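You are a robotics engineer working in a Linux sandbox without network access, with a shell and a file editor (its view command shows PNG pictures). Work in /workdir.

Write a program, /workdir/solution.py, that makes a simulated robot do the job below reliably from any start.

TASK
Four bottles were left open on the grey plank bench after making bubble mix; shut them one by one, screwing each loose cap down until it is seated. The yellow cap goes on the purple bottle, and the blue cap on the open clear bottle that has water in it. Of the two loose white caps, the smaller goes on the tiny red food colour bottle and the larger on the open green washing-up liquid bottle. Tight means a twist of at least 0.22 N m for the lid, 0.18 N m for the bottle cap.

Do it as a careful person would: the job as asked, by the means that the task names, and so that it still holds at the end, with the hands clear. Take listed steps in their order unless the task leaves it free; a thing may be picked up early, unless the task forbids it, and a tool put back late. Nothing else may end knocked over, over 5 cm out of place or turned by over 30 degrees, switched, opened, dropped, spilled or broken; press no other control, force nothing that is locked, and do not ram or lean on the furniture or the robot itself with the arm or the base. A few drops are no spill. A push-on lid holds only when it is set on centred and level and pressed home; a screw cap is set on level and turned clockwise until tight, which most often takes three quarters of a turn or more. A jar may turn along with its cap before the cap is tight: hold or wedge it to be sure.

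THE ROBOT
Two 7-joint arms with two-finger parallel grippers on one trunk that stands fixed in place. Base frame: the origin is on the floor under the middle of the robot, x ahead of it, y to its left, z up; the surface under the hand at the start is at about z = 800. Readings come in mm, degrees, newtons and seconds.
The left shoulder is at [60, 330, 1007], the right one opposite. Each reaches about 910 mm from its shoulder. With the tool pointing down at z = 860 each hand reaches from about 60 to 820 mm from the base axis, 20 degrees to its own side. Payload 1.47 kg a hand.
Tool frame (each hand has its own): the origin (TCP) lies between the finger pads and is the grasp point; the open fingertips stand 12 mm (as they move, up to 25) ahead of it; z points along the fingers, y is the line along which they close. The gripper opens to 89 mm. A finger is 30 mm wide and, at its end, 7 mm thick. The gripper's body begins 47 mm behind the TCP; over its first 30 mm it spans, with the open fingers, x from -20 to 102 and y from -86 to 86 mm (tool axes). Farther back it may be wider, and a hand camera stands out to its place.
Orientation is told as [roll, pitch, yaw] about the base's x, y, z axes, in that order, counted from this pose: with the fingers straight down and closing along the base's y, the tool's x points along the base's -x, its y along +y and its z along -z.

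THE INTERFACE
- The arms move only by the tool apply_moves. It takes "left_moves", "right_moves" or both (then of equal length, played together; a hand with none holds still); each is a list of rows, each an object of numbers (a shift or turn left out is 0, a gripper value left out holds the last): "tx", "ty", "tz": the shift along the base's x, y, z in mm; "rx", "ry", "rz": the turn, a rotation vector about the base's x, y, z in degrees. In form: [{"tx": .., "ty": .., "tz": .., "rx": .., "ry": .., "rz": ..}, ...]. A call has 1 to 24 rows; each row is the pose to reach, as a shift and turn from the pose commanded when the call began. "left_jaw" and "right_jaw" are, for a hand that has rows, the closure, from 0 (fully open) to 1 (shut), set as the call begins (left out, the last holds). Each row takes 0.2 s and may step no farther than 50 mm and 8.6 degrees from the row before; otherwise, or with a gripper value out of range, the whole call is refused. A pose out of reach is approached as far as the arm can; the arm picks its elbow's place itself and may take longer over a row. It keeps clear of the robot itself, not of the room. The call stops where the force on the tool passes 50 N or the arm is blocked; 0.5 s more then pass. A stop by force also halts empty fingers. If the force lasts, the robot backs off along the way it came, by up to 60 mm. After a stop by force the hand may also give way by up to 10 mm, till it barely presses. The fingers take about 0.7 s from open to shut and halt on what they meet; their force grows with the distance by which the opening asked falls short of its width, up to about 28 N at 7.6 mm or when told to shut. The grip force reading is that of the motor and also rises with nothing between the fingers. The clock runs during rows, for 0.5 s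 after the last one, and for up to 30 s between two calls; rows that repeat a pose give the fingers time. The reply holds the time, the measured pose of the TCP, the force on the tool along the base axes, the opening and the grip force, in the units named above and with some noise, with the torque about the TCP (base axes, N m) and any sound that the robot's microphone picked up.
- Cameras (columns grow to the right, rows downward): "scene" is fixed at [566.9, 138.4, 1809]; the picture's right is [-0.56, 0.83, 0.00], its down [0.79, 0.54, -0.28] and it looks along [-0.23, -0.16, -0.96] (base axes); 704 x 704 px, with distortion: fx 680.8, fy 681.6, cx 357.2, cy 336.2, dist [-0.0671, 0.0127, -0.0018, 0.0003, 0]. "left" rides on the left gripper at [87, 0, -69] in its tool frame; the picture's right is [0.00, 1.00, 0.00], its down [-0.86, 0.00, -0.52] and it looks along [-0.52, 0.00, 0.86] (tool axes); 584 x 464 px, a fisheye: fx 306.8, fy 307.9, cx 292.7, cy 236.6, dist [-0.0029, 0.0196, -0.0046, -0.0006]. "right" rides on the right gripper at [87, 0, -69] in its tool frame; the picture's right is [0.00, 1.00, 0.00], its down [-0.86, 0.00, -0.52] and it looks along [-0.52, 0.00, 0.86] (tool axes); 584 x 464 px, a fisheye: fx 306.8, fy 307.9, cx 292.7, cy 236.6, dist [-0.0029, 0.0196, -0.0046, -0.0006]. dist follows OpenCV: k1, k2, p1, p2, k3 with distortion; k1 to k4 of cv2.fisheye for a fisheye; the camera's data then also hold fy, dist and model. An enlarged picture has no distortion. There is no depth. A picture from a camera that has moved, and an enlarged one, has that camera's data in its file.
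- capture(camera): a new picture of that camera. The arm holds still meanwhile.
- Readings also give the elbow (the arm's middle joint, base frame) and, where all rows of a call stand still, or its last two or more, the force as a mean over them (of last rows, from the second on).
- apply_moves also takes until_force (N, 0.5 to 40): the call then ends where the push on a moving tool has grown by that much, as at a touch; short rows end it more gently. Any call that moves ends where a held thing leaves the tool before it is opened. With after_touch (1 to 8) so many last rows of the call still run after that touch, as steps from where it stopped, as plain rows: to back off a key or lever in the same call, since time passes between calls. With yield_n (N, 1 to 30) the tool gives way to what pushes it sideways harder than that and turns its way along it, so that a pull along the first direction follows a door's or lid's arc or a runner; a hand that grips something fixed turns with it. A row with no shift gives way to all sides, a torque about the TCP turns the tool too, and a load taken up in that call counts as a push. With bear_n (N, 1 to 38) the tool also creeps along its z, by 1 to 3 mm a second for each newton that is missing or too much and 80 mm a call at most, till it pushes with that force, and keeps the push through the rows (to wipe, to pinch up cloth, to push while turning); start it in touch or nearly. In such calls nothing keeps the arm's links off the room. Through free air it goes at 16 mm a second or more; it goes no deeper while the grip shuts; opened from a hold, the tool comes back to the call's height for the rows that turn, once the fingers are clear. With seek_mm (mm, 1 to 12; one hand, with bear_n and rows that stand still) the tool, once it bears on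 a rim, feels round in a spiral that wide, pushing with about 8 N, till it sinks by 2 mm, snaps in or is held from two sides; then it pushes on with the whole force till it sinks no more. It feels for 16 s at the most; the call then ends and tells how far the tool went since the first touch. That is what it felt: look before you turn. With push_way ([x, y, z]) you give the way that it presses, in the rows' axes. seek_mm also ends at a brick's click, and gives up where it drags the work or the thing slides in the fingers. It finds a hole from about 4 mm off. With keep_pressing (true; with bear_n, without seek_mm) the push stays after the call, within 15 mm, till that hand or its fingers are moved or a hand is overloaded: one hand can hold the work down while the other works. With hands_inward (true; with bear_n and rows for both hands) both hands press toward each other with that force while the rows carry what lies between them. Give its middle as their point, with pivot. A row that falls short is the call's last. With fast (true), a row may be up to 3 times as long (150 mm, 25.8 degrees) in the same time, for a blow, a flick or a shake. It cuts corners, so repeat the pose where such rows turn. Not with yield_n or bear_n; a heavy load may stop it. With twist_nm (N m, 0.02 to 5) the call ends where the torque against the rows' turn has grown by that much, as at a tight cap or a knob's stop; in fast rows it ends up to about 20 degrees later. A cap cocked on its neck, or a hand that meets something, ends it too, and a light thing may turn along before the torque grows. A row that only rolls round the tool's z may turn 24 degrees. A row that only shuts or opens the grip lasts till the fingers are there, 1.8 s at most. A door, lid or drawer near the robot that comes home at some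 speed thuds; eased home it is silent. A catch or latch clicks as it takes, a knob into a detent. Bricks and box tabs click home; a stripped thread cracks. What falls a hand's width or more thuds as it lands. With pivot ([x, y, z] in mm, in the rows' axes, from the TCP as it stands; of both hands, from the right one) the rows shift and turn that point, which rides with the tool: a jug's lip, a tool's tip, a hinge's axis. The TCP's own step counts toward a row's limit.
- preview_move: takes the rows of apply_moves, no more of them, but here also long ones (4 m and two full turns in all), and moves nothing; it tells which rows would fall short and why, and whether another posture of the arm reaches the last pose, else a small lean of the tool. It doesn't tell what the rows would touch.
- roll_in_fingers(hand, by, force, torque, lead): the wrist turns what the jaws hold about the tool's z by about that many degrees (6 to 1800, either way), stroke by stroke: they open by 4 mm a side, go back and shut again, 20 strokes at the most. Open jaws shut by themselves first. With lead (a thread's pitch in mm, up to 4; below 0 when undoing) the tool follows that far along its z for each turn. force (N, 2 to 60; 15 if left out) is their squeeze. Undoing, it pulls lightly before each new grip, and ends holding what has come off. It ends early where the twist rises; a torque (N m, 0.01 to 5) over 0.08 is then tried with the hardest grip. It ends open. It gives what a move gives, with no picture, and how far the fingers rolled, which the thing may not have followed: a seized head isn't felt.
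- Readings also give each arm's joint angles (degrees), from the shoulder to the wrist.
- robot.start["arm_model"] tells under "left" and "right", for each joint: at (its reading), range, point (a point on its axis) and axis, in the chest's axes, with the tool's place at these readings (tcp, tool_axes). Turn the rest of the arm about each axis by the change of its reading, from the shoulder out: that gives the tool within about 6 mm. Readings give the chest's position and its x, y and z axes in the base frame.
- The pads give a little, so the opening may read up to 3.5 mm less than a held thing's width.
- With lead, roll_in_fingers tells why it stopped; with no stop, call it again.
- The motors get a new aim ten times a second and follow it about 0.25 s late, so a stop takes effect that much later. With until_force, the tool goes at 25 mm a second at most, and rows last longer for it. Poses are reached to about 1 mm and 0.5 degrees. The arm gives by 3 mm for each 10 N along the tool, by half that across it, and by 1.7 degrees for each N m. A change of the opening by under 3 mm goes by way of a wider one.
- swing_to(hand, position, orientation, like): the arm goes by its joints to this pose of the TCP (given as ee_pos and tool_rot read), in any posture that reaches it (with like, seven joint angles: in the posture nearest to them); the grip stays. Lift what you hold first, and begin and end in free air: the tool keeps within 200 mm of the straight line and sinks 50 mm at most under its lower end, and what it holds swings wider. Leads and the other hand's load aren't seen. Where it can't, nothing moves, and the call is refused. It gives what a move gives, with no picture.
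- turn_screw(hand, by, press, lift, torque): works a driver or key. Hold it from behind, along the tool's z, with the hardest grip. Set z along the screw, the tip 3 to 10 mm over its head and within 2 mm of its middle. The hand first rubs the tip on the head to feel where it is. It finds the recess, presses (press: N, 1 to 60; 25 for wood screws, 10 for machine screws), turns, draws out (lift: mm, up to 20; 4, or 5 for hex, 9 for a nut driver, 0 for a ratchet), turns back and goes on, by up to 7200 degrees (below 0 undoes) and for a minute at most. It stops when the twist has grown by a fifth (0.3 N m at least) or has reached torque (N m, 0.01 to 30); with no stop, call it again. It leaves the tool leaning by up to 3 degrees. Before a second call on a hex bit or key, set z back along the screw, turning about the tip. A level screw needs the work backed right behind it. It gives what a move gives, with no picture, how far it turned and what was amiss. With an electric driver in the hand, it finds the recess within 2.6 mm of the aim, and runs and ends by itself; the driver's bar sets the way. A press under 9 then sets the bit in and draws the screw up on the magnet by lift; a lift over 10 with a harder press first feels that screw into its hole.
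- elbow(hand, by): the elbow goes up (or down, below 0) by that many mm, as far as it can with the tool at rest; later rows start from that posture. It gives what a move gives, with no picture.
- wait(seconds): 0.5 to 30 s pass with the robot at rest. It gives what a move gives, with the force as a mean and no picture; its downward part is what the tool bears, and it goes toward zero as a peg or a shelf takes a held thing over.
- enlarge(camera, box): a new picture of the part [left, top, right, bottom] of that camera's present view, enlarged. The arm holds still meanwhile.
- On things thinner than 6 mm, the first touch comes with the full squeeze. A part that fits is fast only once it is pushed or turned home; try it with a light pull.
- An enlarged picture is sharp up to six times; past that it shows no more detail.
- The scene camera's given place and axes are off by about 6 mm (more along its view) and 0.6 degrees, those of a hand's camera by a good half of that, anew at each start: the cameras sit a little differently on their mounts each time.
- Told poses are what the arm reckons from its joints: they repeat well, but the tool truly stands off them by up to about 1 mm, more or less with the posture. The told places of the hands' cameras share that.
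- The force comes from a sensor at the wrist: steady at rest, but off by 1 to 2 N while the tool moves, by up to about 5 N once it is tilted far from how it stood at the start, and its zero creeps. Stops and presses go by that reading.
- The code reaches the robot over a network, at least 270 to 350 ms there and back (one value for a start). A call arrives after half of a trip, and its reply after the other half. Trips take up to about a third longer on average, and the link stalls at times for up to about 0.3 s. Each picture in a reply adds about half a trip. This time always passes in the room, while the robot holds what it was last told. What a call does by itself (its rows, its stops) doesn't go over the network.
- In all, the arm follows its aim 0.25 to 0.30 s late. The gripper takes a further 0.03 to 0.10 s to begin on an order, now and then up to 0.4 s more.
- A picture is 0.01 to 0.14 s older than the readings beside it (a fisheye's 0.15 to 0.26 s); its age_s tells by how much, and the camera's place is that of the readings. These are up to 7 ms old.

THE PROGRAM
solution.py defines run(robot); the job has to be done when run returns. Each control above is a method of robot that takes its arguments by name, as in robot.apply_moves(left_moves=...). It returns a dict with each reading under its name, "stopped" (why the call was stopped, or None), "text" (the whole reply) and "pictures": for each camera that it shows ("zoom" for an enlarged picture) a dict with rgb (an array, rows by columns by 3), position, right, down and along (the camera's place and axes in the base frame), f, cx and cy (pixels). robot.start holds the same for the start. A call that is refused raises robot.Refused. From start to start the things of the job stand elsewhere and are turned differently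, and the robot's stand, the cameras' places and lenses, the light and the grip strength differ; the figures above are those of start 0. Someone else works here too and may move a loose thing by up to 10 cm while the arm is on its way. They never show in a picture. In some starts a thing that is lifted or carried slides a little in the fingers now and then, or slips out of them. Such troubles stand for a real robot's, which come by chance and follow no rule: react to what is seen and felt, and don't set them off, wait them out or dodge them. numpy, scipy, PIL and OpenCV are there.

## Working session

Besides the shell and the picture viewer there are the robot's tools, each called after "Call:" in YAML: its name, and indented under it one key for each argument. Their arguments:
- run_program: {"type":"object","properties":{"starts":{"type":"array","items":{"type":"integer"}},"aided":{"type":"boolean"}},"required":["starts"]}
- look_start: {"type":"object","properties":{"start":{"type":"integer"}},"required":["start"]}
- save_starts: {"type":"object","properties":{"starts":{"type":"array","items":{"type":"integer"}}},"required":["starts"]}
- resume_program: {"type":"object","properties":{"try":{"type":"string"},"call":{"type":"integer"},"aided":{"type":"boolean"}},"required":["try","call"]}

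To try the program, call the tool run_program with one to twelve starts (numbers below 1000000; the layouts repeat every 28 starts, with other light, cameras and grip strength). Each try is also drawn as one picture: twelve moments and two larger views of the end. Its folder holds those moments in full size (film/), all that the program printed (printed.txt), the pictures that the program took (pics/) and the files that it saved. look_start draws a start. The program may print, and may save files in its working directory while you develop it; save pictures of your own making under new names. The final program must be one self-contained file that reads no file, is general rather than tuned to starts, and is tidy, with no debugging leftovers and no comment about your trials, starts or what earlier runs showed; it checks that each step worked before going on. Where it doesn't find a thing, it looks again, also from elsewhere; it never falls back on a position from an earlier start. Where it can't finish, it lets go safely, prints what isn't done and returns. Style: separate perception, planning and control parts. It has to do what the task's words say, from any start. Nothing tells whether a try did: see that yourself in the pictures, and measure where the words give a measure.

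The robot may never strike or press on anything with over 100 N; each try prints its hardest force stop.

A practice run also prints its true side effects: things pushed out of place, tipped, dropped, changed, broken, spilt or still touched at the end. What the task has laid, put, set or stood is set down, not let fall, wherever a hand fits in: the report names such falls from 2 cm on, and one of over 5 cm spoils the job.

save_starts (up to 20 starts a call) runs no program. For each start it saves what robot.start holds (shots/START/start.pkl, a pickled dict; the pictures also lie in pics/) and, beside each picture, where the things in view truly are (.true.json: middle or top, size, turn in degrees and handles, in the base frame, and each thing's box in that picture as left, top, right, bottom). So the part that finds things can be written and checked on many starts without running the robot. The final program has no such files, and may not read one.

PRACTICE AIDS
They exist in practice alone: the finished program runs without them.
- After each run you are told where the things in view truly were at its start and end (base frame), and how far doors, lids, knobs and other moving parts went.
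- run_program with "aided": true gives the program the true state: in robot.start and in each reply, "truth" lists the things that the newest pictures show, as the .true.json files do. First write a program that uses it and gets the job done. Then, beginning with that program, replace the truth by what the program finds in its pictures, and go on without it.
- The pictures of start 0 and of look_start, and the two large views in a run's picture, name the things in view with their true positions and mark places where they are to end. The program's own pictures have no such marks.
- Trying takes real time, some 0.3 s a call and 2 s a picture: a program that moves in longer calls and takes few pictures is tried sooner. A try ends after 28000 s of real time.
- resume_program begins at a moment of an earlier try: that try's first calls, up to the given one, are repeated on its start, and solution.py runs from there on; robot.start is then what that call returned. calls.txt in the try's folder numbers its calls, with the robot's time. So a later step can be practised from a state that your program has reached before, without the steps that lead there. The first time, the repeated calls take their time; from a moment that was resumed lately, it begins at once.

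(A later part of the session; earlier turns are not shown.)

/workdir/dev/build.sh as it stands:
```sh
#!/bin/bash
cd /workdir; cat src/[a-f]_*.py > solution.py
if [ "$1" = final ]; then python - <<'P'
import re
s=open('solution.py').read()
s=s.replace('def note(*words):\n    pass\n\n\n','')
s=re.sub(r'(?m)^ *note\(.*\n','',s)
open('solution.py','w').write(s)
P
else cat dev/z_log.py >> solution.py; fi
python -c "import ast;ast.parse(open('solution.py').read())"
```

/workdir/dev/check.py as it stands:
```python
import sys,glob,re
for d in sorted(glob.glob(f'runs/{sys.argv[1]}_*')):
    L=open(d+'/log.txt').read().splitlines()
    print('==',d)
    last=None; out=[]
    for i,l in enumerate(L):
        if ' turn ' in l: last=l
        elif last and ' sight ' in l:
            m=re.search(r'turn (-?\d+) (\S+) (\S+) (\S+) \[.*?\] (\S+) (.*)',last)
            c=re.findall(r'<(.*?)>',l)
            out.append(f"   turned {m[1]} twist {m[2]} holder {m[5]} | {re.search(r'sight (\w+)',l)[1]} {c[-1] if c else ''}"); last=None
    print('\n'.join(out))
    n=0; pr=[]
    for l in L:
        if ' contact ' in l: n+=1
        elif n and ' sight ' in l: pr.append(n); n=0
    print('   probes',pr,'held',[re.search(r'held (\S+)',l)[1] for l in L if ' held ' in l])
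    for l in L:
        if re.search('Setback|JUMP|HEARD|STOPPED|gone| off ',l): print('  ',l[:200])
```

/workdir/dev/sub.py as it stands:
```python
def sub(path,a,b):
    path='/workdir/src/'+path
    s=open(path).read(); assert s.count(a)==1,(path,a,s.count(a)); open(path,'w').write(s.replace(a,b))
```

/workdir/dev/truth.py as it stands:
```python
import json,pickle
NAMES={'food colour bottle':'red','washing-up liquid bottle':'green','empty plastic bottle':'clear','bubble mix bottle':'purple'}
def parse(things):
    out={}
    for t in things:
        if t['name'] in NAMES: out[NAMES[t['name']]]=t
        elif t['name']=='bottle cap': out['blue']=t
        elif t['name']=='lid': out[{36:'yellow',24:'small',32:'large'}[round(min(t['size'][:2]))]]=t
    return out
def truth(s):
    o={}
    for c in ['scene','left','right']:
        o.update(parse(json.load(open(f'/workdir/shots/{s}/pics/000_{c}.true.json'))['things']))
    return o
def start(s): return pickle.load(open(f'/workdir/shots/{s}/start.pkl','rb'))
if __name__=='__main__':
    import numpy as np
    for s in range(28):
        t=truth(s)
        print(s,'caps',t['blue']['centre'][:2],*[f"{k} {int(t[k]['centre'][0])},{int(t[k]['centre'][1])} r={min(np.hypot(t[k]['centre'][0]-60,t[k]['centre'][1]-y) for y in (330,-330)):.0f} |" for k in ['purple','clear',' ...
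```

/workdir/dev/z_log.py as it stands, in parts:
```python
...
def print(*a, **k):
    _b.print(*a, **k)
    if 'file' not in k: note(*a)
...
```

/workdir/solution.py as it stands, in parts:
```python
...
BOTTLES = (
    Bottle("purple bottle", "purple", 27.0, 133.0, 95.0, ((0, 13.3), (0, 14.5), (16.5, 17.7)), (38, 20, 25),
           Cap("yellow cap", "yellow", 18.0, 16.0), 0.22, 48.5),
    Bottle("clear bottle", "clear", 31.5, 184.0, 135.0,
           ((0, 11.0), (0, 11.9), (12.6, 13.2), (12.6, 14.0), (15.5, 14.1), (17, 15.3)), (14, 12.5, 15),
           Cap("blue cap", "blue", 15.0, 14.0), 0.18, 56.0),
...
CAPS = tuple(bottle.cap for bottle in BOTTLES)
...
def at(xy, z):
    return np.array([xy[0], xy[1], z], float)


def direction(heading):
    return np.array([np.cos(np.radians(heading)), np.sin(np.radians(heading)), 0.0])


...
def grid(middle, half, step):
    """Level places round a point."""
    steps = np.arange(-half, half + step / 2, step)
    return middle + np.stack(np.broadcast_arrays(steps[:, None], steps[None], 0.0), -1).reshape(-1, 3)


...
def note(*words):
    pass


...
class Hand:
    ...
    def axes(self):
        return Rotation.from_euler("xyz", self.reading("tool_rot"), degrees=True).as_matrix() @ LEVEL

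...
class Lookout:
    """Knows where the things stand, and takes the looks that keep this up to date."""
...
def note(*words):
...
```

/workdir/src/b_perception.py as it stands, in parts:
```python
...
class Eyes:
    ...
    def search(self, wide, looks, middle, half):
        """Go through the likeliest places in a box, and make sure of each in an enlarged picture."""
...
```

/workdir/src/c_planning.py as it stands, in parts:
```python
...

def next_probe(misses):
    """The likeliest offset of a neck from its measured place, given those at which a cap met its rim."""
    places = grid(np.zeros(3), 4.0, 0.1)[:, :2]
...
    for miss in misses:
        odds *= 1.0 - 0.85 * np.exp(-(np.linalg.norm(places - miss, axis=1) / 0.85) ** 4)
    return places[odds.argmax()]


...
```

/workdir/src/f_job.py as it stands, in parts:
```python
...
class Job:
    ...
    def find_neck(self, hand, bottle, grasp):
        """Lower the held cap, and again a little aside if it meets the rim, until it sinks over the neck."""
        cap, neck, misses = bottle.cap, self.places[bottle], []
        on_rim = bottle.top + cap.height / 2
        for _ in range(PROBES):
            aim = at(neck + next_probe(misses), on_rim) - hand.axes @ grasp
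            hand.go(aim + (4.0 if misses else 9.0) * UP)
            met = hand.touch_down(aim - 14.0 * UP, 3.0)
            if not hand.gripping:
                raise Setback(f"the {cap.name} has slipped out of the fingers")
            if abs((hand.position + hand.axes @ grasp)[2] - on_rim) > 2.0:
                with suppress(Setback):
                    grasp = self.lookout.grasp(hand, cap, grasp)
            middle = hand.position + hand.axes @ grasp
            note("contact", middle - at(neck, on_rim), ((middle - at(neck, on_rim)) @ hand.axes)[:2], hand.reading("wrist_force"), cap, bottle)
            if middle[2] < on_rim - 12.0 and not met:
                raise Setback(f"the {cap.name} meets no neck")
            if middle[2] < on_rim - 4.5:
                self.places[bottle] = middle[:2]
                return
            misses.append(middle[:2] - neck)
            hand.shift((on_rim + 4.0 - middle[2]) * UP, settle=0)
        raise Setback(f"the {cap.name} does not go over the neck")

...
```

```bash
cd /workdir && cat > dev/t45.py <<'E'
import glob,re,numpy as np
np.set_printoptions(precision=2,suppress=True,linewidth=200)
eps=[]
for f in sorted(glob.glob('runs/02[1-7]_*/log.txt')+glob.glob('runs/030_*/log.txt')):
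    cur=[]; held=[]
    for l in open(f):
        if ' held ' in l: held.append(np.array(re.search(r'held \S+ \[(.*?)\]',l)[1].split(),float))
        if ' contact ' in l:
            m=re.search(r'contact \[(.*?)\] \[(.*?)\]',l)
            v=np.array(m[1].split()+m[2].split(),float); c=re.findall(r'<(\w+)',l); cur.append(v); name=c[-1] if c else '?'
        elif cur and (' sight ' in l or 'Setback' in l):
            if ' sight ' in l and len(cur)>2: eps.append((f[5:16],name,len(cur),np.median([c[2] for c in cur[:-1]]),cur[-1][3:],held[0],held[1]))
            cur=[]; held=[]
for e in sorted(eps,key=lambda e:e[3]): print(*e)
A=np.array([[e[3],e[4][0],e[4][1],e[6][2]-e[5][2]] for e in eps]); print(np.corrcoef(A.T)); print(np.polyfit(A[:,0],A[:,1],1), A.mean(0), A.std(0))
E
python dev/t45.py
```

```text
Traceback (most recent call last):
  File "/workdir/dev/t45.py", line 7, in <module>
    if ' held ' in l: held.append(np.array(re.search(r'held \S+ \[(.*?)\]',l)[1].split(),float))
                                           ~~~~~~~~~~~~~~~~~~~~~~~~~~~~~~~~~~^^^
TypeError: 'NoneType' object is not subscriptable
```

```bash
cd /workdir && sed -i "s/if ' held ' in l: held/if re.search(r'\\\\] held \\\\S+ \\\\[',l): held/" dev/t45.py && python dev/t45.py
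```

```text
030_start69 cle 14 -1.8 [-1.1 -0.6] [ 0.8  0.6 20. ] [ 0.8  0.6 18.7]
030_start30 cle 13 -1.6 [-0.7 -1.1] [ 0.5 -0.1 20.1] [ 0.5 -0.1 21.6]
024_start19 cle 7 -1.4 [-0.9 -0.9] [-0.2  0.8 20.4] [-0.2  0.8  7.1]
025_start5/ cle 3 -1.05 [-0.3 -1.2] [ 0.8 -0.2 20.4] [ 0.8 -0.2 21.4]
024_start17 pur 3 -0.9500000000000001 [ 0.3 -1.7] [ 0.5 -0.4 20.8] [ 0.5 -0.4 19.5]
022_start3/ cle 3 -0.7 [0.1 0.9] [ 0.2  0.7 20. ] [ 0.2  0.7 20.5]
027_start42 cle 4 -0.6 [-0.8 -0.5] [ 0.4  0.5 20.5] [ 0.4  0.5 21. ]
027_start43 cle 4 -0.6 [ 0.6 -0.4] [ 1.4 -0.6 20.5] [ 1.4 -0.6 21. ]
027_start48 cle 3 -0.6 [-0.5  0.2] [ 0.8 -0.9 20. ] [ 0.8 -0.9 20.5]
025_start6/ red 3 -0.55 [0.2 0.3] [ 0.3 -0.5 20.5] [ 0.3 -0.5 18.5]
025_start6/ cle 11 -0.5 [-0.7 -1.2] [-0.6 -0.6 19.9] [-0.6 -0.6 20.4]
030_start72 cle 5 -0.5 [-1.5  0.5] [-0.6 -0.5 19.6] [-0.6 -0.5 20.1]
025_start7/ cle 3 -0.4 [ 0.8 -0.2] [ 0.6 -0.9 20.1] [ 0.6 -0.9 20.6]
025_start1/ cle 7 -0.2 [0.2 0.8] [ 0.5  0.1 20.1] [ 0.5  0.1 20.1]
025_start7/ red 4 -0.2 [-0.3  1.2] [ 0.1  0.8 21.7] [ 0.1  0.8 22.5]
027_start31 cle 12 -0.2 [-1.4 -1.2] [ 1.6  0.2 19.5] [ 1.6  0.2 19.8]
025_start6/ pur 4 -0.1 [-0.9  0.3] [-0.5  0.3 21.2] [-0.5  0.3 21.2]
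027_start28 cle 3 -0.05 [-0.8 -0.1] [ 0.1 -0.7 20.4] [ 0.1 -0.7 19.9]
027_start36 red 10 0.0 [0.5 1.4] [ 0.7  0.8 20.6] [ 0.7  0.8 20.6]
030_start87 cle 5 0.0 [-0.6 -0.6] [-0.  -1.3 20.4] [-0.  -1.3 18.6]
025_start16 pur 3 0.05 [-1.1 -0.5] [-0.5  0.4 20.8] [-0.5  0.4 18.8]
022_start24 gre 7 0.1 [ 1.3 -1.4] [ 0.4 -0.7 20.8] [ 0.4 -0.7 20.6]
025_start7/ gre 4 0.3 [0.9 0.2] [ 1.   1.9 20.6] [ 1.   1.9 20.4]
022_start6/ pur 6 0.4 [-1.5  0. ] [-0.3 -0.2 21.6] [-0.3 -0.2 21.1]
027_start38 gre 4 0.4 [ 1.  -0.2] [ 0.7 -0.4 20.4] [ 0.7 -0.4 20.4]
025_start16 cle 8 0.5 [-1.2 -1.6] [-0.  -0.3 20. ] [-0.  -0.3 18.2]
027_start48 gre 5 0.55 [-0.5  1.2] [-0.3  0.3 21.1] [-0.3  0.3 20.4]
024_start19 gre 3 0.6 [ 0.4 -0.9] [ 0.1 -0.1 21. ] [ 0.1 -0.1 20. ]
027_start43 gre 8 0.6 [1.7 0.4] [ 1.4 -0.8 21. ] [ 1.4 -0.8 20.5]
030_start37 cle 29 0.6 [ 1.3 -0.7] [ 1.4 -1.1 20. ] [ 1.4 -1.1 19.2]
027_start38 cle 7 0.8500000000000001 [-0.  -1.9] [ 0.7 -1.1 20. ] [ 0.7 -1.1 19. ]
024_start19 red 9 1.3 [ 1.5 -1. ] [ 0.8 -0.3 20.7] [ 0.8 -0.3 33.4]
025_start13 cle 6 1.4 [ 1.2 -0.4] [ 0.6 -0.2 20. ] [ 0.6 -0.2 18.5]
024_start17 cle 5 1.6 [1.6 0.5] [ 0.3 -1.2 19.7] [ 0.3 -1.2  8.2]
[[ 1.    0.52  0.1   0.08]
 [ 0.52  1.    0.09  0.1 ]
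 [ 0.1   0.09  1.   -0.05]
 [ 0.08  0.1  -0.05  1.  ]]
[0.62 0.02] [-0.08 -0.04 -0.31 -0.65] [0.79 0.96 0.86 3.78]
```

```bash
cd /workdir && PYTHONPATH=dev python - <<'E'
from sub import sub
sub('c_planning.py','''def next_probe(misses):
    """The likeliest offset of a neck from its measured place, given those at which a cap met its rim."""
    places = grid(np.zeros(3), 4.0, 0.1)[:, :2]
    odds = np.exp(-0.5 * (np.linalg.norm(places, axis=1) / 0.9) ** 2)
''','''def next_probe(guess, misses):
    """The likeliest place of a neck near a guess, given those at which a cap met its rim."""
    places = grid(at(guess, 0.0), 4.0, 0.1)[:, :2]
    odds = np.exp(-0.5 * (np.linalg.norm(places - guess, axis=1) / 0.9) ** 2)
''')
sub('f_job.py','''        on_rim = bottle.top + cap.height / 2
        for _ in range(PROBES):
            aim = at(neck + next_probe(misses), on_rim) - hand.axes @ grasp
''','''        on_rim, guess = bottle.top + cap.height / 2, neck
        for _ in range(PROBES):
            aim = at(next_probe(guess, misses), on_rim) - hand.axes @ grasp
''')
sub('f_job.py','''            misses.append(middle[:2] - neck)
''','''            misses.append(middle[:2])
            # The camera looks aslant, so what it misjudges in height it misjudges sideways too.
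            guess = neck + 0.65 * np.clip(middle[2] - on_rim, -2.0, 2.0) * hand.axes[:2, 0]
''')
E
cat > dev/x_move.py <<'E'
# experiment: the program's belief about a thing is shifted, as if somebody had moved it
_rng = np.random.default_rng(); _N = [0]
def _jolt(places, thing, p):
    if thing in places and _rng.random() < p and _N[0] < 7:
        _N[0] += 1
        d = _rng.choice([_rng.uniform(6, 20), _rng.uniform(20, 100), _rng.uniform(20, 100)]) * direction(_rng.uniform(0, 360))[:2]
        places[thing] = places[thing] + d
        note('JOLT', thing.name, d)
_update = Lookout.update
def _u(self, *needed):
    _update(self, *needed)
    if needed:
        b = BOTTLES[CAPS.index(needed[0])]
        _jolt(self.places, [b, b, b.cap][_rng.integers(3)], 0.4)
Lookout.update = _u
_pick = Job.pick_up
def _p(self, hand, cap, pick):
    _pick(self, hand, cap, pick)
    _jolt(self.places, BOTTLES[CAPS.index(cap)], 0.35)
Job.pick_up = _p
E
dev/build.sh && cat dev/x_move.py >> solution.py && cp -r src dev/src_031
```

```text
(no output)
```

Call:
run_program:
  starts: [60,62,63,65,66,67]
  aided: true

```text
start 60: the program ran to its end; ended at 767 s after 529 calls; force stops 0; side effects: none; picture: runs/031_start60/film.png
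truly, at the start (base frame, mm): food colour bottle middle [659.0, 131.0, 836.0], turned 142.0 degrees; washing-up liquid bottle middle [516.0, -54.0, 881.0], turned -76.0 degrees; empty plastic bottle middle [653.0, -75.0, 892.0], turned -94.0 degrees; bubble mix bottle middle [630.0, -244.0, 866.0], turned -26.0 degrees; lid middle [440.0, 150.0, 808.0], turned -90.0 degrees; lid middle [440.0, 10.0, 808.0], turned -90.0 degrees; lid middle [440.0, -140.0, 808.0], turned -90.0 degrees; bottle cap middle [440.0, -280.0, 807.0], turned -90.0 degrees
truly, at the end (base frame, mm): food colour bottle middle [660.0, 129.0, 836.0], turned 142.0 degrees; washing-up liquid bottle middle [517.0, -56.0, 881.0], turned -81.0 degrees; empty plastic bottle middle [658.0, -75.0, 892.0], turned -94.0 degrees; bubble mix bottle middle [630.0, -244.0, 866.0], turned -27.0 degrees; lid middle [630.0, -244.0, 929.0], turned 22.0 degrees; bottle base middle [655.0, 450.0, 812.0], turned -80.0 degrees; sponge middle [660.0, -600.0, 816.0]
truly, parts that move: air pump dial turns from 0 (shut) to 90 (open) degrees: 0 at the start, 0 to 0 on the way, 0 at the end
The yellow cap turned 260 degrees, to a twist of 0.31 N m.
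Setback: the clear bottle is no longer seen at [583. -24.].
Setback: the right camera does not show the clear bottle as it should be.
Setback: the right camera does not show the clear bottle as it should be.
Setback: the red bottle is no longer seen at [651. 124.].
Setback: the red bottle is no longer seen at [736. 172.].
The small white cap turned 262 degrees, to a twist of 0.30 N m.
The large white cap turned 272 degrees, to a twist of 0.30 N m.
The blue cap turned 354 degrees, to a twist of 0.26 N m.
All four bottles are shut tight.

start 62: the program ran to its end; ended at 706 s after 477 calls; force stops 0; side effects: none; picture: runs/031_start62/film.png
truly, at the start (base frame, mm): food colour bottle middle [740.0, 220.0, 836.0], turned 71.0 degrees; washing-up liquid bottle middle [727.0, -9.0, 881.0], turned -30.0 degrees; empty plastic bottle middle [634.0, -68.0, 892.0], turned 93.0 degrees; bubble mix bottle middle [672.0, -266.0, 866.0], turned -75.0 degrees; lid middle [440.0, -90.0, 808.0], turned -90.0 degrees; bottle cap middle [440.0, -230.0, 807.0], turned -90.0 degrees; lid middle [440.0, 60.0, 808.0], turned -90.0 degrees; lid middle [440.0, 200.0, 808.0], turned -90.0 degrees
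truly, at the end (base frame, mm): food colour bottle middle [749.0, 220.0, 836.0], turned 70.0 degrees; washing-up liquid bottle middle [729.0, -13.0, 881.0], turned -32.0 degrees; empty plastic bottle middle [634.0, -70.0, 892.0], turned 95.0 degrees; bubble mix bottle middle [674.0, -266.0, 866.0], turned -74.0 degrees; lid middle [674.0, -266.0, 929.0], turned -14.0 degrees; bottle base middle [655.0, 500.0, 812.0], turned -80.0 degrees; sponge middle [660.0, -550.0, 816.0]
truly, parts that move: air pump dial turns from 0 (shut) to 90 (open) degrees: 0 at the start, 0 to 0 on the way, 0 at the end; hand pump plunger slides from 0 (shut) to 50 (open) mm: -0 at the start, -0 to -0 on the way, -0 at the end
The yellow cap turned 259 degrees, to a twist of 0.30 N m.
Setback: the clear bottle is no longer seen at [555. -84.].
The blue cap turned 350 degrees, to a twist of 0.27 N m.
Setback: the red bottle is no longer seen at [759. 228.].
Setback: the red bottle is no longer seen at [653. 221.].
The small white cap turned 263 degrees, to a twist of 0.33 N m.
Setback: the large white cap is no longer seen at [375. 245.].
Setback: the green bottle is no longer seen at [603. -14.].
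Setback: the large white cap is no longer seen at [414. 152.].
The large white cap turned 266 degrees, to a twist of 0.30 N m.
All four bottles are shut tight.

start 63: the program ran to its end; ended at 829 s after 636 calls; force stops 0; side effects: none; picture: runs/031_start63/film.png
truly, at the start (base frame, mm): food colour bottle middle [570.0, 84.0, 836.0], turned -112.0 degrees; washing-up liquid bottle middle [700.0, 34.0, 881.0], turned -42.0 degrees; empty plastic bottle middle [638.0, -80.0, 892.0], turned 159.0 degrees; bubble mix bottle middle [576.0, -269.0, 866.0], turned -150.0 degrees; lid middle [440.0, -140.0, 808.0], turned -90.0 degrees; lid middle [440.0, 150.0, 808.0], turned -90.0 degrees; bottle cap middle [440.0, -280.0, 807.0], turned -90.0 degrees; lid middle [440.0, 10.0, 808.0], turned -90.0 degrees
truly, at the end (base frame, mm): food colour bottle middle [571.0, 83.0, 836.0], turned -112.0 degrees; washing-up liquid bottle middle [702.0, 35.0, 881.0], turned -41.0 degrees; empty plastic bottle middle [637.0, -80.0, 892.0], turned 150.0 degrees; bubble mix bottle middle [578.0, -269.0, 866.0], turned -150.0 degrees; lid middle [578.0, -269.0, 929.0], turned -23.0 degrees; bottle base middle [655.0, 450.0, 812.0], turned -80.0 degrees; sponge middle [660.0, -600.0, 816.0]
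truly, parts that move: air pump dial turns from 0 (shut) to 90 (open) degrees: 0 at the start, 0 to 0 on the way, 0 at the end
Setback: the purple bottle is no longer seen at [ 589. -236.].
Setback: the right hand was stopped: stopped in row 7 (right hand): the held thing left the tool; the commanded pose is now the measured one.
Setback: the purple bottle is no longer seen at [ 641. -224.].
Setback: the blue cap is no longer seen at [ 448. -353.].
The blue cap turned 364 degrees, to a twist of 0.28 N m.
Setback: the red bottle is no longer seen at [611.  70.].
The small white cap turned 266 degrees, to a twist of 0.30 N m.
Setback: the large white cap is no longer seen at [466. 174.].
Setback: the large white cap is no longer seen at [467. 168.].
Setback: the left camera does not show the green bottle as it should be.
Setback: the left hand was stopped: stopped in row 1 (left hand): the held thing left the tool; the commanded pose is now the measured one.
The yellow cap turned 261 degrees, to a twist of 0.31 N m.
The large white cap turned 268 degrees, to a twist of 0.30 N m.
All four bottles are shut tight.

start 65: the program ran to its end; ended at 736 s after 517 calls; force stops 0; side effects: none; picture: runs/031_start65/film.png
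truly, at the start (base frame, mm): food colour bottle middle [572.0, 295.0, 836.0], turned -33.0 degrees; washing-up liquid bottle middle [444.0, 104.0, 881.0], turned 88.0 degrees; empty plastic bottle middle [615.0, -46.0, 892.0], turned 6.0 degrees; bubble mix bottle middle [576.0, -246.0, 866.0], turned 18.0 degrees; lid middle [390.0, 200.0, 808.0], turned -90.0 degrees; lid middle [390.0, 60.0, 808.0], turned -90.0 degrees; lid middle [390.0, -90.0, 808.0], turned -90.0 degrees; bottle cap middle [390.0, -230.0, 807.0], turned -90.0 degrees
truly, at the end (base frame, mm): food colour bottle middle [574.0, 293.0, 836.0], turned -34.0 degrees; washing-up liquid bottle middle [446.0, 103.0, 881.0], turned 87.0 degrees; empty plastic bottle middle [615.0, -46.0, 892.0], turned 6.0 degrees; bubble mix bottle middle [578.0, -247.0, 866.0], turned 18.0 degrees; lid middle [578.0, -247.0, 929.0], turned 44.0 degrees; lid middle [574.0, 293.0, 869.0], turned 45.0 degrees; bottle base middle [605.0, 500.0, 812.0], turned -80.0 degrees; sponge middle [610.0, -550.0, 816.0]; lid middle [446.0, 103.0, 959.0], turned -34.0 degrees; bottomless bottle middle [725.0, 400.0, 880.0], turned -60.0 degrees
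truly, parts that move: air pump dial turns from 0 (shut) to 90 (open) degrees: 0 at the start, 0 to 0 on the way, 0 at the end
Setback: the purple bottle is no longer seen at [ 580. -186.].
Setback: the purple bottle is no longer seen at [ 638. -315.].
Setback: the purple bottle is no longer seen at [ 546. -160.].
The blue cap turned 351 degrees, to a twist of 0.28 N m.
Setback: the small white cap is no longer seen at [441.  82.].
The small white cap turned 262 degrees, to a twist of 0.30 N m.
Setback: the large white cap is no longer seen at [394. 189.].
The large white cap turned 265 degrees, to a twist of 0.31 N m.
The yellow cap turned 260 degrees, to a twist of 0.31 N m.
All four bottles are shut tight.

start 66: the program ran to its end; ended at 715 s after 525 calls; force stops 0; side effects: none; picture: runs/031_start66/film.png
truly, at the start (base frame, mm): food colour bottle middle [614.0, 266.0, 836.0], turned 77.0 degrees; washing-up liquid bottle middle [612.0, 119.0, 881.0], turned 51.0 degrees; empty plastic bottle middle [658.0, -70.0, 892.0], turned -38.0 degrees; bubble mix bottle middle [599.0, -224.0, 866.0], turned -116.0 degrees; lid middle [390.0, -90.0, 808.0], turned -90.0 degrees; lid middle [390.0, 200.0, 808.0], turned -90.0 degrees; bottle cap middle [390.0, -230.0, 807.0], turned -90.0 degrees; lid middle [390.0, 60.0, 808.0], turned -90.0 degrees
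truly, at the end (base frame, mm): food colour bottle middle [614.0, 265.0, 836.0], turned 71.0 degrees; washing-up liquid bottle middle [613.0, 118.0, 881.0], turned 50.0 degrees; empty plastic bottle middle [661.0, -72.0, 892.0], turned -37.0 degrees; bubble mix bottle middle [599.0, -225.0, 866.0], turned -116.0 degrees; bottle base middle [605.0, 500.0, 812.0], turned -80.0 degrees; lid middle [599.0, -225.0, 929.0], turned -13.0 degrees; sponge middle [610.0, -550.0, 816.0]; lid middle [614.0, 265.0, 869.0], turned 36.0 degrees; bottomless bottle middle [725.0, 400.0, 880.0], turned -60.0 degrees
truly, parts that move: air pump dial turns from 0 (shut) to 90 (open) degrees: 0 at the start, 0 to 0 on the way, 0 at the end; hand pump plunger slides from 0 (shut) to 50 (open) mm: -0 at the start, -0 to -0 on the way, -0 at the end
The yellow cap turned 260 degrees, to a twist of 0.31 N m.
The blue cap turned 359 degrees, to a twist of 0.27 N m.
Setback: the red bottle is no longer seen at [611. 256.].
The small white cap turned 267 degrees, to a twist of 0.30 N m.
Setback: the large white cap is no longer seen at [371. 142.].
Setback: the left camera does not show the green bottle as it should be.
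Setback: the left camera does not show the green bottle as it should be.
Setback: the large white cap is no longer seen at [365. 214.].
Setback: the large white cap is no longer seen at [474. 197.].
Setback: the green bottle is no longer seen at [593.  36.].
The large white cap turned 272 degrees, to a twist of 0.30 N m.
All four bottles are shut tight.

start 67: the program ran to its end; ended at 746 s after 518 calls; force stops 0; side effects: none; picture: runs/031_start67/film.png
truly, at the start (base frame, mm): food colour bottle middle [662.0, 120.0, 836.0], turned -173.0 degrees; washing-up liquid bottle middle [500.0, -15.0, 881.0], turned -137.0 degrees; empty plastic bottle middle [648.0, -49.0, 892.0], turned -84.0 degrees; bubble mix bottle middle [662.0, -268.0, 866.0], turned -79.0 degrees; lid middle [440.0, -90.0, 808.0], turned -90.0 degrees; bottle cap middle [440.0, -230.0, 807.0], turned -90.0 degrees; lid middle [440.0, 60.0, 808.0], turned -90.0 degrees; lid middle [440.0, 200.0, 808.0], turned -90.0 degrees
truly, at the end (base frame, mm): food colour bottle middle [664.0, 117.0, 836.0], turned -173.0 degrees; washing-up liquid bottle middle [500.0, -16.0, 881.0], turned -136.0 degrees; empty plastic bottle middle [653.0, -47.0, 892.0], turned -87.0 degrees; bubble mix bottle middle [663.0, -269.0, 866.0], turned -79.0 degrees; lid middle [663.0, -269.0, 929.0], turned 98.0 degrees; bottle base middle [655.0, 500.0, 812.0], turned -80.0 degrees; sponge middle [660.0, -550.0, 816.0]
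truly, parts that move: air pump dial turns from 0 (shut) to 90 (open) degrees: 0 at the start, 0 to 0 on the way, 0 at the end
Setback: the yellow cap is no longer seen at [535. -63.].
The yellow cap turned 261 degrees, to a twist of 0.32 N m.
Setback: the clear bottle is no longer seen at [608. -59.].
The blue cap turned 355 degrees, to a twist of 0.29 N m.
Setback: the red bottle is no longer seen at [604.  46.].
Setback: the red bottle is no longer seen at [665. 109.].
Setback: the left hand does not get to [ 704.  118. 1045.].
Setback: the left camera does not show the green bottle as it should be.
The large white cap turned 264 degrees, to a twist of 0.30 N m.
The small white cap turned 261 degrees, to a twist of 0.30 N m.
All four bottles are shut tight.
```

```bash
cd /workdir && grep -n -B7 -A12 'STOPPED' runs/031_start63/log.txt | cut -c1-230; python dev/check.py 031 | grep 'probes\|==\|turned\|HEARD\|JUMP' | cut -c1-150; grep -n -B8 -A3 'does not get to' runs/031_start67/log.txt | cut -c1-200
```

```text
17-[48 63s] held 0.88 [ 0.2 0.8 21.2] [ 440. -140.3 829.2] 35.7 <yel [ 440. -140.  808.] y-90.0 t0>
18-[54 69s] gone right purple bottle [ 588.9 -235.8] <pur [ 576. -269.  866.] y-150.0 t0>
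19-[54 69s] Setback: the purple bottle is no longer seen at [ 589. -236.].
20-[54 69s] state <pur [ 576. -269.  866.] y-150.0 t0> <cle [638. -80. 892.] y159.0 t0> <red [570.  84. 836.] y-112.0 t0> <gre [700.  34. 881.] y-42.0 t0> <yel [ 589. -236. 1024.] y-110.0 t0> <blu [ 440. -280.  807.] y-90.0 t0> <w
21-[58 73s] search scene purple bottle (([ 576.3, -269.8]), 0.84, ([0., 0., 1.])) None <pur [ 576. -269.  866.] y-150.0 t0>
22-[59 77s] JUMP yellow cap [511.0, -478.0, 1024.0] [494.0, -444.0, 808.0] 0 hands [[350.9, 476.3, 1110.5], [467.2, -275.6, 1042.0]]
23-[59 77s] HEARD thud
24:[59 77s] STOPPED apply_moves stopped in row 7 (right hand): the held thing left the tool; the commanded pose is now the measured one
25-[59 77s] Setback: the right hand was stopped: stopped in row 7 (right hand): the held thing left the tool; the commanded pose is now the measured one.
26-[59 77s] state <pur [ 576. -269.  866.] y-150.0 t0> <cle [638. -80. 892.] y159.0 t0> <red [570.  84. 836.] y-112.0 t0> <gre [700.  34. 881.] y-42.0 t0> <yel [ 494. -444.  808.] y-110.0 t0> <blu [ 440. -280.  807.] y-90.0 t0> <w
27-[64 80s] search scene yellow cap (([ 495.3, -443.8]), 0.95, ([0., 0., 1.])) None <yel [ 494. -444.  808.] y-110.0 t0>
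28-[64 80s] JOLT purple bottle [65.1 46.2]
29-[64 80s] PLAN set purple bottle right -15 40 [100.4 -69.6]
30-[68 86s] gone right purple bottle [ 641.3 -223.6] <pur [ 576. -269.  866.] y-150.0 t0>
31-[68 86s] Setback: the purple bottle is no longer seen at [ 641. -224.].
32-[68 86s] state <pur [ 576. -269.  866.] y-150.0 t0> <cle [638. -80. 892.] y159.0 t0> <red [570.  84. 836.] y-112.0 t0> <gre [700.  34. 881.] y-42.0 t0> <yel [ 494. -444.  808.] y-110.0 t0> <blu [ 440. -280.  807.] y-90.0 t0> <w
33-[72 90s] search scene purple bottle (([ 576.3, -269.8]), 0.84, ([0., 0., 1.])) None <pur [ 576. -269.  866.] y-150.0 t0>
34-[72 90s] JOLT blue cap [ 7. -73.]
35-[72 90s] PLAN set clear bottle right -3 23 [113.3 -56.7]
36-[76 96s] gone right blue cap [ 447.9 -353.4] <blu [ 440. -280.  807.] y-90.0 t0>
--
135-[340 459s] JOLT green bottle [-24.1 17.4]
136-[342 459s] held 0.79 [ 0.5 -0.5 21.1] [440.5 150.2 829.1] 31.5 <whi [440. 151. 808.] y-90.0 t0>
137-[350 467s] sight green bottle None [621.8 193. ] <gre [645. 176. 881.] y-42.0 t0>
138-[350 467s] Setback: the left camera does not show the green bottle as it should be.
139-[350 467s] state <pur [ 576. -269.  866.] y-150.0 t0> <cle [637. -80. 892.] y150.0 t0> <red [571.  83. 836.] y-112.0 t0> <gre [645. 176. 881.] y-42.0 t0> <yel [ 494. -444.  808.] y-110.0 t0> <blu [637. -80. 979.] y-117.0 t0> <
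140-[351 471s] JUMP large white cap [621.0, 193.0, 1024.0] [500.0, 476.0, 813.0] 158 hands [[510.4, 478.9, 1045.1], [351.1, -477.6, 1109.4]]
141-[351 471s] HEARD thud
142:[352 472s] STOPPED apply_moves stopped in row 1 (left hand): the held thing left the tool; the commanded pose is now the measured one
143-[352 472s] Setback: the left hand was stopped: stopped in row 1 (left hand): the held thing left the tool; the commanded pose is now the measured one.
144-[352 472s] state <pur [ 576. -269.  866.] y-150.0 t0> <cle [637. -80. 892.] y150.0 t0> <red [571.  83. 836.] y-112.0 t0> <gre [645. 176. 881.] y-42.0 t0> <yel [ 494. -444.  808.] y-110.0 t0> <blu [637. -80. 979.] y-117.0 t0> <
145-[360 475s] search scene green bottle (([645.8, 175.5]), 0.81, ([0., 0., 1.])) None <gre [645. 176. 881.] y-42.0 t0>
146-[369 475s] search scene large white cap None None <whi [498. 470. 808.] y-107.0 t180>
147-[369 475s] PLAN set purple bottle right -15 -23 [ 96.6 -73.4]
148-[375 490s] sight purple bottle (([ 576.4, -269.1]), 0.7) [ 576.3 -269.8] <pur [ 576. -269.  866.] y-150.0 t0>
149-[378 494s] sight purple bottle (([ 576.3, -269.1]), 0.7) [ 576.4 -269.1] <pur [ 576. -269.  866.] y-150.0 t0>
150-[378 494s] neck [([ 576.4, -269.1]), ([ 576.3, -269.1])]
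151-[385 502s] sight yellow cap (([ 494.7, -444.1]), 0.92) [ 495.3 -443.8] <yel [ 494. -444.  808.] y-110.0 t0>
152-[389 506s] held 0.88 [-0. -0. 21.3] [ 494.9 -443.6 829.3] 35.1 <yel [ 495. -443.  808.] y-111.0 t0>
153-[397 515s] sight purple bottle (([ 576.8, -269.6]), 0.68) [ 576.3 -269.1] <pur [ 576. -269.  866.] y-150.0 t0>
154-[399 515s] held 0.76 [-0. -0. 21.5] [ 576.5 -268.8 1015. ] 35.1 <yel [ 576. -269.  994.] y-121.0 t0>
== runs/031_start60
   turned 260 twist 0.31 holder 0.11 | purple yel [ 629. -244.  929.] y22.0 t0
   turned 262 twist 0.3 holder -0.19 | red whi [660. 129. 869.] y31.0 t0
   turned 272 twist 0.3 holder 0.13 | green whi [ 466. -157.  959.] y-30.0 t0
   turned 354 twist 0.26 holder 0.24 | clear blu [ 616. -103.  979.] y-38.0 t0
   probes [1, 1, 1, 1] held ['0.82', '0.67', '0.74', '0.76', '0.78', '0.71', '0.64', '0.67', '0.72', '0.65', '0.67', '0.76', '0.5', '0.53']
== runs/031_start62
   turned 259 twist 0.3 holder 0.02 | purple yel [ 674. -266.  929.] y-14.0 t0
   turned 350 twist 0.27 holder 0.07 | clear blu [634. -71. 979.] y-68.0 t0
   turned 263 twist 0.33 holder -0.23 | red whi [667. 221. 869.] y35.0 t0
   turned 266 twist 0.3 holder -0.11 | green whi [602.  79. 959.] y-31.0 t0
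   probes [2, 2, 1, 2] held ['0.87', '0.79', '0.76', '0.78', '0.76', '0.66', '0.61', '0.77', '0.71', '0.76', '0.84', '0.47', '0.58']
== runs/031_start63
   turned 364 twist 0.28 holder -0.21 | clear blu [637. -80. 979.] y-117.0 t0
   turned 266 twist 0.3 holder -0.33 | red whi [571.  83. 869.] y63.0 t0
   turned 261 twist 0.31 holder -0.27 | purple yel [ 579. -270.  929.] y-23.0 t0
   turned 268 twist 0.3 holder -0.11 | green whi [646. 175. 959.] y126.0 t0
   probes [1, 1, 1, 1] held ['0.88', 'thing', 'thing', '0.73', '0.63', '0.62', '0.74', '0.73', '0.62', '0.62', '0.79', 'thing', 'thing', '0.88', '0.76
   [59 77s] JUMP yellow cap [511.0, -478.0, 1024.0] [494.0, -444.0, 808.0] 0 hands [[350.9, 476.3, 1110.5], [467.2, -275.6, 1042.0]]
   [59 77s] HEARD thud
   [351 471s] JUMP large white cap [621.0, 193.0, 1024.0] [500.0, 476.0, 813.0] 158 hands [[510.4, 478.9, 1045.1], [351.1, -477.6, 1109.4]]
   [351 471s] HEARD thud
== runs/031_start65
   turned 351 twist 0.28 holder -0.29 | clear blu [615. -46. 979.] y-70.0 t0
   turned 262 twist 0.3 holder -0.46 | red whi [574. 293. 869.] y45.0 t0
   turned 265 twist 0.31 holder -0.57 | green whi [516. 143. 959.] y-34.0 t0
   turned 260 twist 0.31 holder -0.24 | purple yel [ 578. -248.  929.] y44.0 t0
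   probes [1, 1, 1, 1] held ['0.88', '0.87', '0.87', '0.79', '0.68', '0.71', '0.8', '0.61', '0.66', '0.85', '0.68', '0.67', '0.88', '0.62', '0.65']
== runs/031_start66
   turned 260 twist 0.31 holder -0.29 | purple yel [ 599. -225.  929.] y-13.0 t0
   turned 359 twist 0.27 holder -0.27 | clear blu [603. -81. 979.] y-74.0 t0
   turned 267 twist 0.3 holder -0.33 | red whi [615. 265. 869.] y36.0 t0
   turned 272 twist 0.3 holder -0.3 | green whi [613. 117. 959.] y29.0 t1
   probes [3, 1, 1, 1] held ['0.88', '0.76', '0.7', '0.75', '0.57', '0.54', '0.77', '0.61', '0.6', '0.84', '0.81', '0.82', '0.63', '0.61']
== runs/031_start67
   turned 261 twist 0.32 holder -0.19 | purple yel [ 665. -270.  929.] y98.0 t1
   turned 355 twist 0.29 holder -0.32 | clear blu [ 504. -105.  979.] y-71.0 t0
   turned 264 twist 0.3 holder -0.36 | green whi [500. -16. 959.] y11.0 t0
   turned 261 twist 0.3 holder -0.34 | red whi [664. 117. 869.] y11.0 t0
   probes [1, 2, 1, 1] held ['0.76', '0.72', '0.73', '0.68', '0.67', '0.66', '0.62', '0.71', '0.84', '0.84', '0.71', '0.67', '0.87', '0.55', '0.71']
106-[267 392s] sight red bottle (([662.3, 119.6]), 0.8) [662.9 120.3] <red [662. 120. 836.] y-173.0 t0>
107-[267 392s] neck [([662.7, 120.3]), ([662.4, 119.8])]
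108-[275 402s] sight small white cap (([440.7, 59.8]), 0.83) [440.8 60. ] <whi [440.  60. 808.] y-90.0 t0>
109-[277 406s] JOLT red bottle [41.2 -2. ]
110-[279 406s] held 0.71 [ 0.4 0.2 20.7] [440.8 59.6 828.7] 23.2 <whi [440.  60. 808.] y-90.0 t0>
111-[282 413s] off [22.8 4.4 1.1] 14.4
112-[283 414s] off [22.8 4.4 1.1] 14.4
113-[284 416s] off [21.7 3.1 1.9] 12.9
114:[284 416s] Setback: the left hand does not get to [ 704. 118. 1045.].
115-[284 416s] state <pur [ 663. -269.  866.] y-79.0 t0> <cle [619. -56. 892.] y-87.0 t0> <red [662. 120. 836.] y-173.0 t0> <gre [500. -15. 881.] y-137.0 t0> <yel [ 663. -269.  929.] y98.0 t0> <blu [6
116-[288 420s] gone scene red bottle [703.5 117.7] <red [662. 120. 836.] y-173.0 t0>
117-[290 420s] search scene red bottle (([663.7, 119.9]), 0.89, ([0., 0., 1.])) None <red [662. 120. 836.] y-173.0 t0>
```

```bash
cd /workdir && dev/build.sh final && python - <<'E'
import sys; sys.path.insert(0,'dev')
from truth import *
from collections import Counter
c=Counter()
for s in range(100):
    for k,t in truth(s).items(): c[(k,tuple(t['size']),tuple(t['foot_top_z']))]+=1
for k,v in sorted(c.items()): print(k,v)
E
grep -n -B3 -A3 '^# =====' solution.py | head -70; grep -n '#' solution.py | grep -v '=====\|----' | cut -c1-150; awk 'length>120' solution.py
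```

```text
('blue', (30.0, 30.0, 14.0), (800.0, 814.0)) 99
('clear', (63.0, 63.0, 184.0), (800.0, 984.0)) 100
('green', (56.0, 56.0, 163.0), (800.0, 963.0)) 100
('large', (32.0, 32.0, 16.0), (800.0, 816.0)) 86
('purple', (54.0, 54.0, 133.0), (800.0, 933.0)) 100
('red', (30.0, 30.0, 73.0), (800.0, 873.0)) 100
('small', (24.0, 24.0, 16.0), (800.0, 816.0)) 96
('yellow', (36.0, 36.0, 16.0), (800.0, 816.0)) 100
16-from scipy.spatial import ConvexHull
17-from scipy.spatial.transform import Rotation
18-
19:# ======================================================================================
20-# The things of the job
21:# ======================================================================================
22-
23-BENCH = 800.0
24-SEATED_RISE = 3.5         # the top of a tight cap stands this far above the mouth
--
105-    return SIDES[1 - SIDES.index(side)]
106-
107-
108:# ======================================================================================
109-# Perception: finding round things in pictures, and learning how the cameras sit
110:# ======================================================================================
111-
112-BENCH_AREA = (np.array([590.0, 0.0]), np.array([330.0, 560.0]))      # middle and half size of a search
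113-NUDGE = 115.0             # someone else may move a thing about this far
--
482-                    return Sighting(close, score, centre, -UP if upside_down else facing)
483-        return None
484-
485:# ======================================================================================
486-# Planning: arm model, clearances, and the choice of grips
487:# ======================================================================================
488-
489-FULL_OPENING = 89.0
490-TRAVEL_Z = 1045.0         # a hand pointing down clears every bottle at this height
--
1084-                return joints[0], joints[-1]
1085-        return None
1086-
1087:# ======================================================================================
1088-# Control: moving one hand
1089:# ======================================================================================
1090-
1091-LEVEL = np.diag([-1.0, 1.0, -1.0])      # the tool's axes at orientation [0, 0, 0]
1092-ROW_KEYS = ("tx", "ty", "tz", "rx", "ry", "rz")
--
1256-            self.take_stock()
1257-        return self.opening
1258-
1259:# ======================================================================================
1260-# Control: keeping track of the things
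1261:# ======================================================================================
1262-
1263-
1264-class Lookout:
--
1414-        return sighting
1415-
1416-
1417:# ======================================================================================
1418-# Control: the job
1419:# ======================================================================================
1420-
1421-PITCH = 3.0               # lead of the threads
1422-# Degrees turned against resistance, and the extra twist (N m) asked by then: less, once a grip begins to slip.
20:# The things of the job
24:SEATED_RISE = 3.5         # the top of a tight cap stands this far above the mouth
25:LOOSE_RISE = 6.0          # and that of a cap that is only set on, this far
48:    shoulder: float       # height up to which the body keeps its full width
49:    rings: tuple          # depth below the mouth and radius of the round edges of its neck
50:    patch: tuple          # depth, inner and outer radius of the ring that shows its colour
52:    tight: float          # twist at which its cap is tight, N m
53:    squeeze: float        # opening that is asked of the holding hand: soft bottles take no full grip
109:# Perception: finding round things in pictures, and learning how the cameras sit
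112:BENCH_AREA = (np.array([590.0, 0.0]), np.array([330.0, 560.0]))      # middle and half size of a search
113:NUDGE = 115.0             # someone else may move a thing about this far
115:# Range of hue (degrees), range of saturation, least brightness.
126:# A pale face also has to stand out from what surrounds it: weights of red, green and blue, and by how much.
129:CLEAR_EDGES = 0.47        # the score from which a thing counts as seen by its edges alone
130:FAINT_EDGES = 0.3         # and those of a cap that the fingers feel, and shade
137:    circles: tuple        # height and radius of its round edges, and which part of them shows
138:    patch: tuple          # height, inner and outer radius and colour of a plain face
139:    least: float          # the score from which it counts as seen
140:    cap: Cap = None       # the cap, if that is what shows
310:    # round the near face, along one side, back over the far rim, and along the other side
486:# Planning: arm model, clearances, and the choice of grips
490:TRAVEL_Z = 1045.0         # a hand pointing down clears every bottle at this height
491:SWING_Z = 1110.0          # height at which an arm changes its posture
492:CAP_GRIP = 13.0           # the TCP stands this far above the top of a gripped cap
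493:LOOK_RISE = 82.0          # from this far above a mouth, the hand's camera sees it past the held cap
494:CARRY_LIFT = 10.0         # a bottle is carried this far above the bench
495:TWIST_LIMIT = 150.0       # a hand pointing down turns this far from facing away from its shoulder
496:MARGIN = 8.0              # least clearance that a plan keeps
497:TIPPING = (120.0, 30.0)   # the dip of the fingers before and after they tip a cap over
729:    heading: float            # the roomiest heading
730:    stroke: tuple             # first and last heading of the widest clockwise turn that is free
731:    views: tuple              # two headings far apart from which to look
732:    room: np.ndarray          # what the hand sweeps on its way down, as spheres
757:    route: list               # places of the bottle, from where it stands to where it is wanted
758:    posture: np.ndarray       # joint angles above the stand-off place
759:    joints: np.ndarray        # joint angles at the end of the route
760:    body: np.ndarray          # the holding arm and hand there, as spheres
761:    sequel: object = None     # the plan for what happens there
778:        self.failures = []        # hand, thing and heading of the tries that went wrong
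779:        self.overturned = {}      # the caps that do not lie upright, and which way their top faces
1088:# Control: moving one hand
1091:LEVEL = np.diag([-1.0, 1.0, -1.0])      # the tool's axes at orientation [0, 0, 0]
1260:# Control: keeping track of the things
1269:        self.places = {}          # the bottles, and the caps that lie on the bench
1270:        self.capped = {}          # the bottles that have their cap on, and how far it stands above the mouth
1271:        self.carried = None       # the cap that is in a hand
1272:        self.alarms = []          # the things that were missed on the way, and where
1273:        self.tours = Counter()    # how often the hands have gone looking for a thing in vain
1418:# Control: the job
1421:PITCH = 3.0               # lead of the threads
1422:# Degrees turned against resistance, and the extra twist (N m) asked by then: less, once a grip begins to slip.
1424:LEAST_TURN = 150.0        # a cap that jams before it has turned this far is cocked, not tight
1425:PROBES = 30               # tries to find the neck with a cap
1426:PATIENCE = 9              # setbacks after which a bottle is given up
1436:        self.grips = {}           # the hands whose fingers are round a bottle
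1437:        self.homes = {}           # where the things that were moved belong
1438:        self.turned = Counter()   # how far each bottle's cap has been screwed on
1439:        self.trying = None        # hand, thing and heading of the approach that is under way
1601:            # The camera looks aslant, so what it misjudges in height it misjudges sideways too.
```

```bash
cd /workdir && for f in c_planning d_motion e_lookout; do sed -i '1i\\' src/$f.py; head -4 src/$f.py | cat -A | cut -c1-30; done; sed -i 's/# and those of a cap that the fingers feel, and shade/# and that for a cap that the fingers feel, and shade/' src/b_perception.py; dev/build.sh final && grep -n -B3 '^# =====' solution.py | sed -n 1,60p | cut -c1-60; cp solution.py dev/final_032.py; python -c "import solution; print(solution.run)"; rm -rf __pycache__
```

```text
$
$
# ============================
# Planning: arm model, clearan
$
$
# ============================
# Control: moving one hand$
$
$
# ============================
# Control: keeping track of th
16-from scipy.spatial import ConvexHull
17-from scipy.spatial.transform import Rotation
18-
19:# =======================================================
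20-# The things of the job
21:# =======================================================
--
105-    return SIDES[1 - SIDES.index(side)]
106-
107-
108:# ======================================================
109-# Perception: finding round things in pictures, and lear
110:# ======================================================
--
483-        return None
484-
485-
486:# ======================================================
487-# Planning: arm model, clearances, and the choice of gri
488:# ======================================================
--
1086-        return None
1087-
1088-
1089:# =====================================================
1090-# Control: moving one hand
1091:# =====================================================
--
1259-        return self.opening
1260-
1261-
1262:# =====================================================
1263-# Control: keeping track of the things
1264:# =====================================================
--
1417-        return sighting
1418-
1419-
1420:# =====================================================
1421-# Control: the job
1422:# =====================================================
<function run at 0x7f225ba782c0>
```

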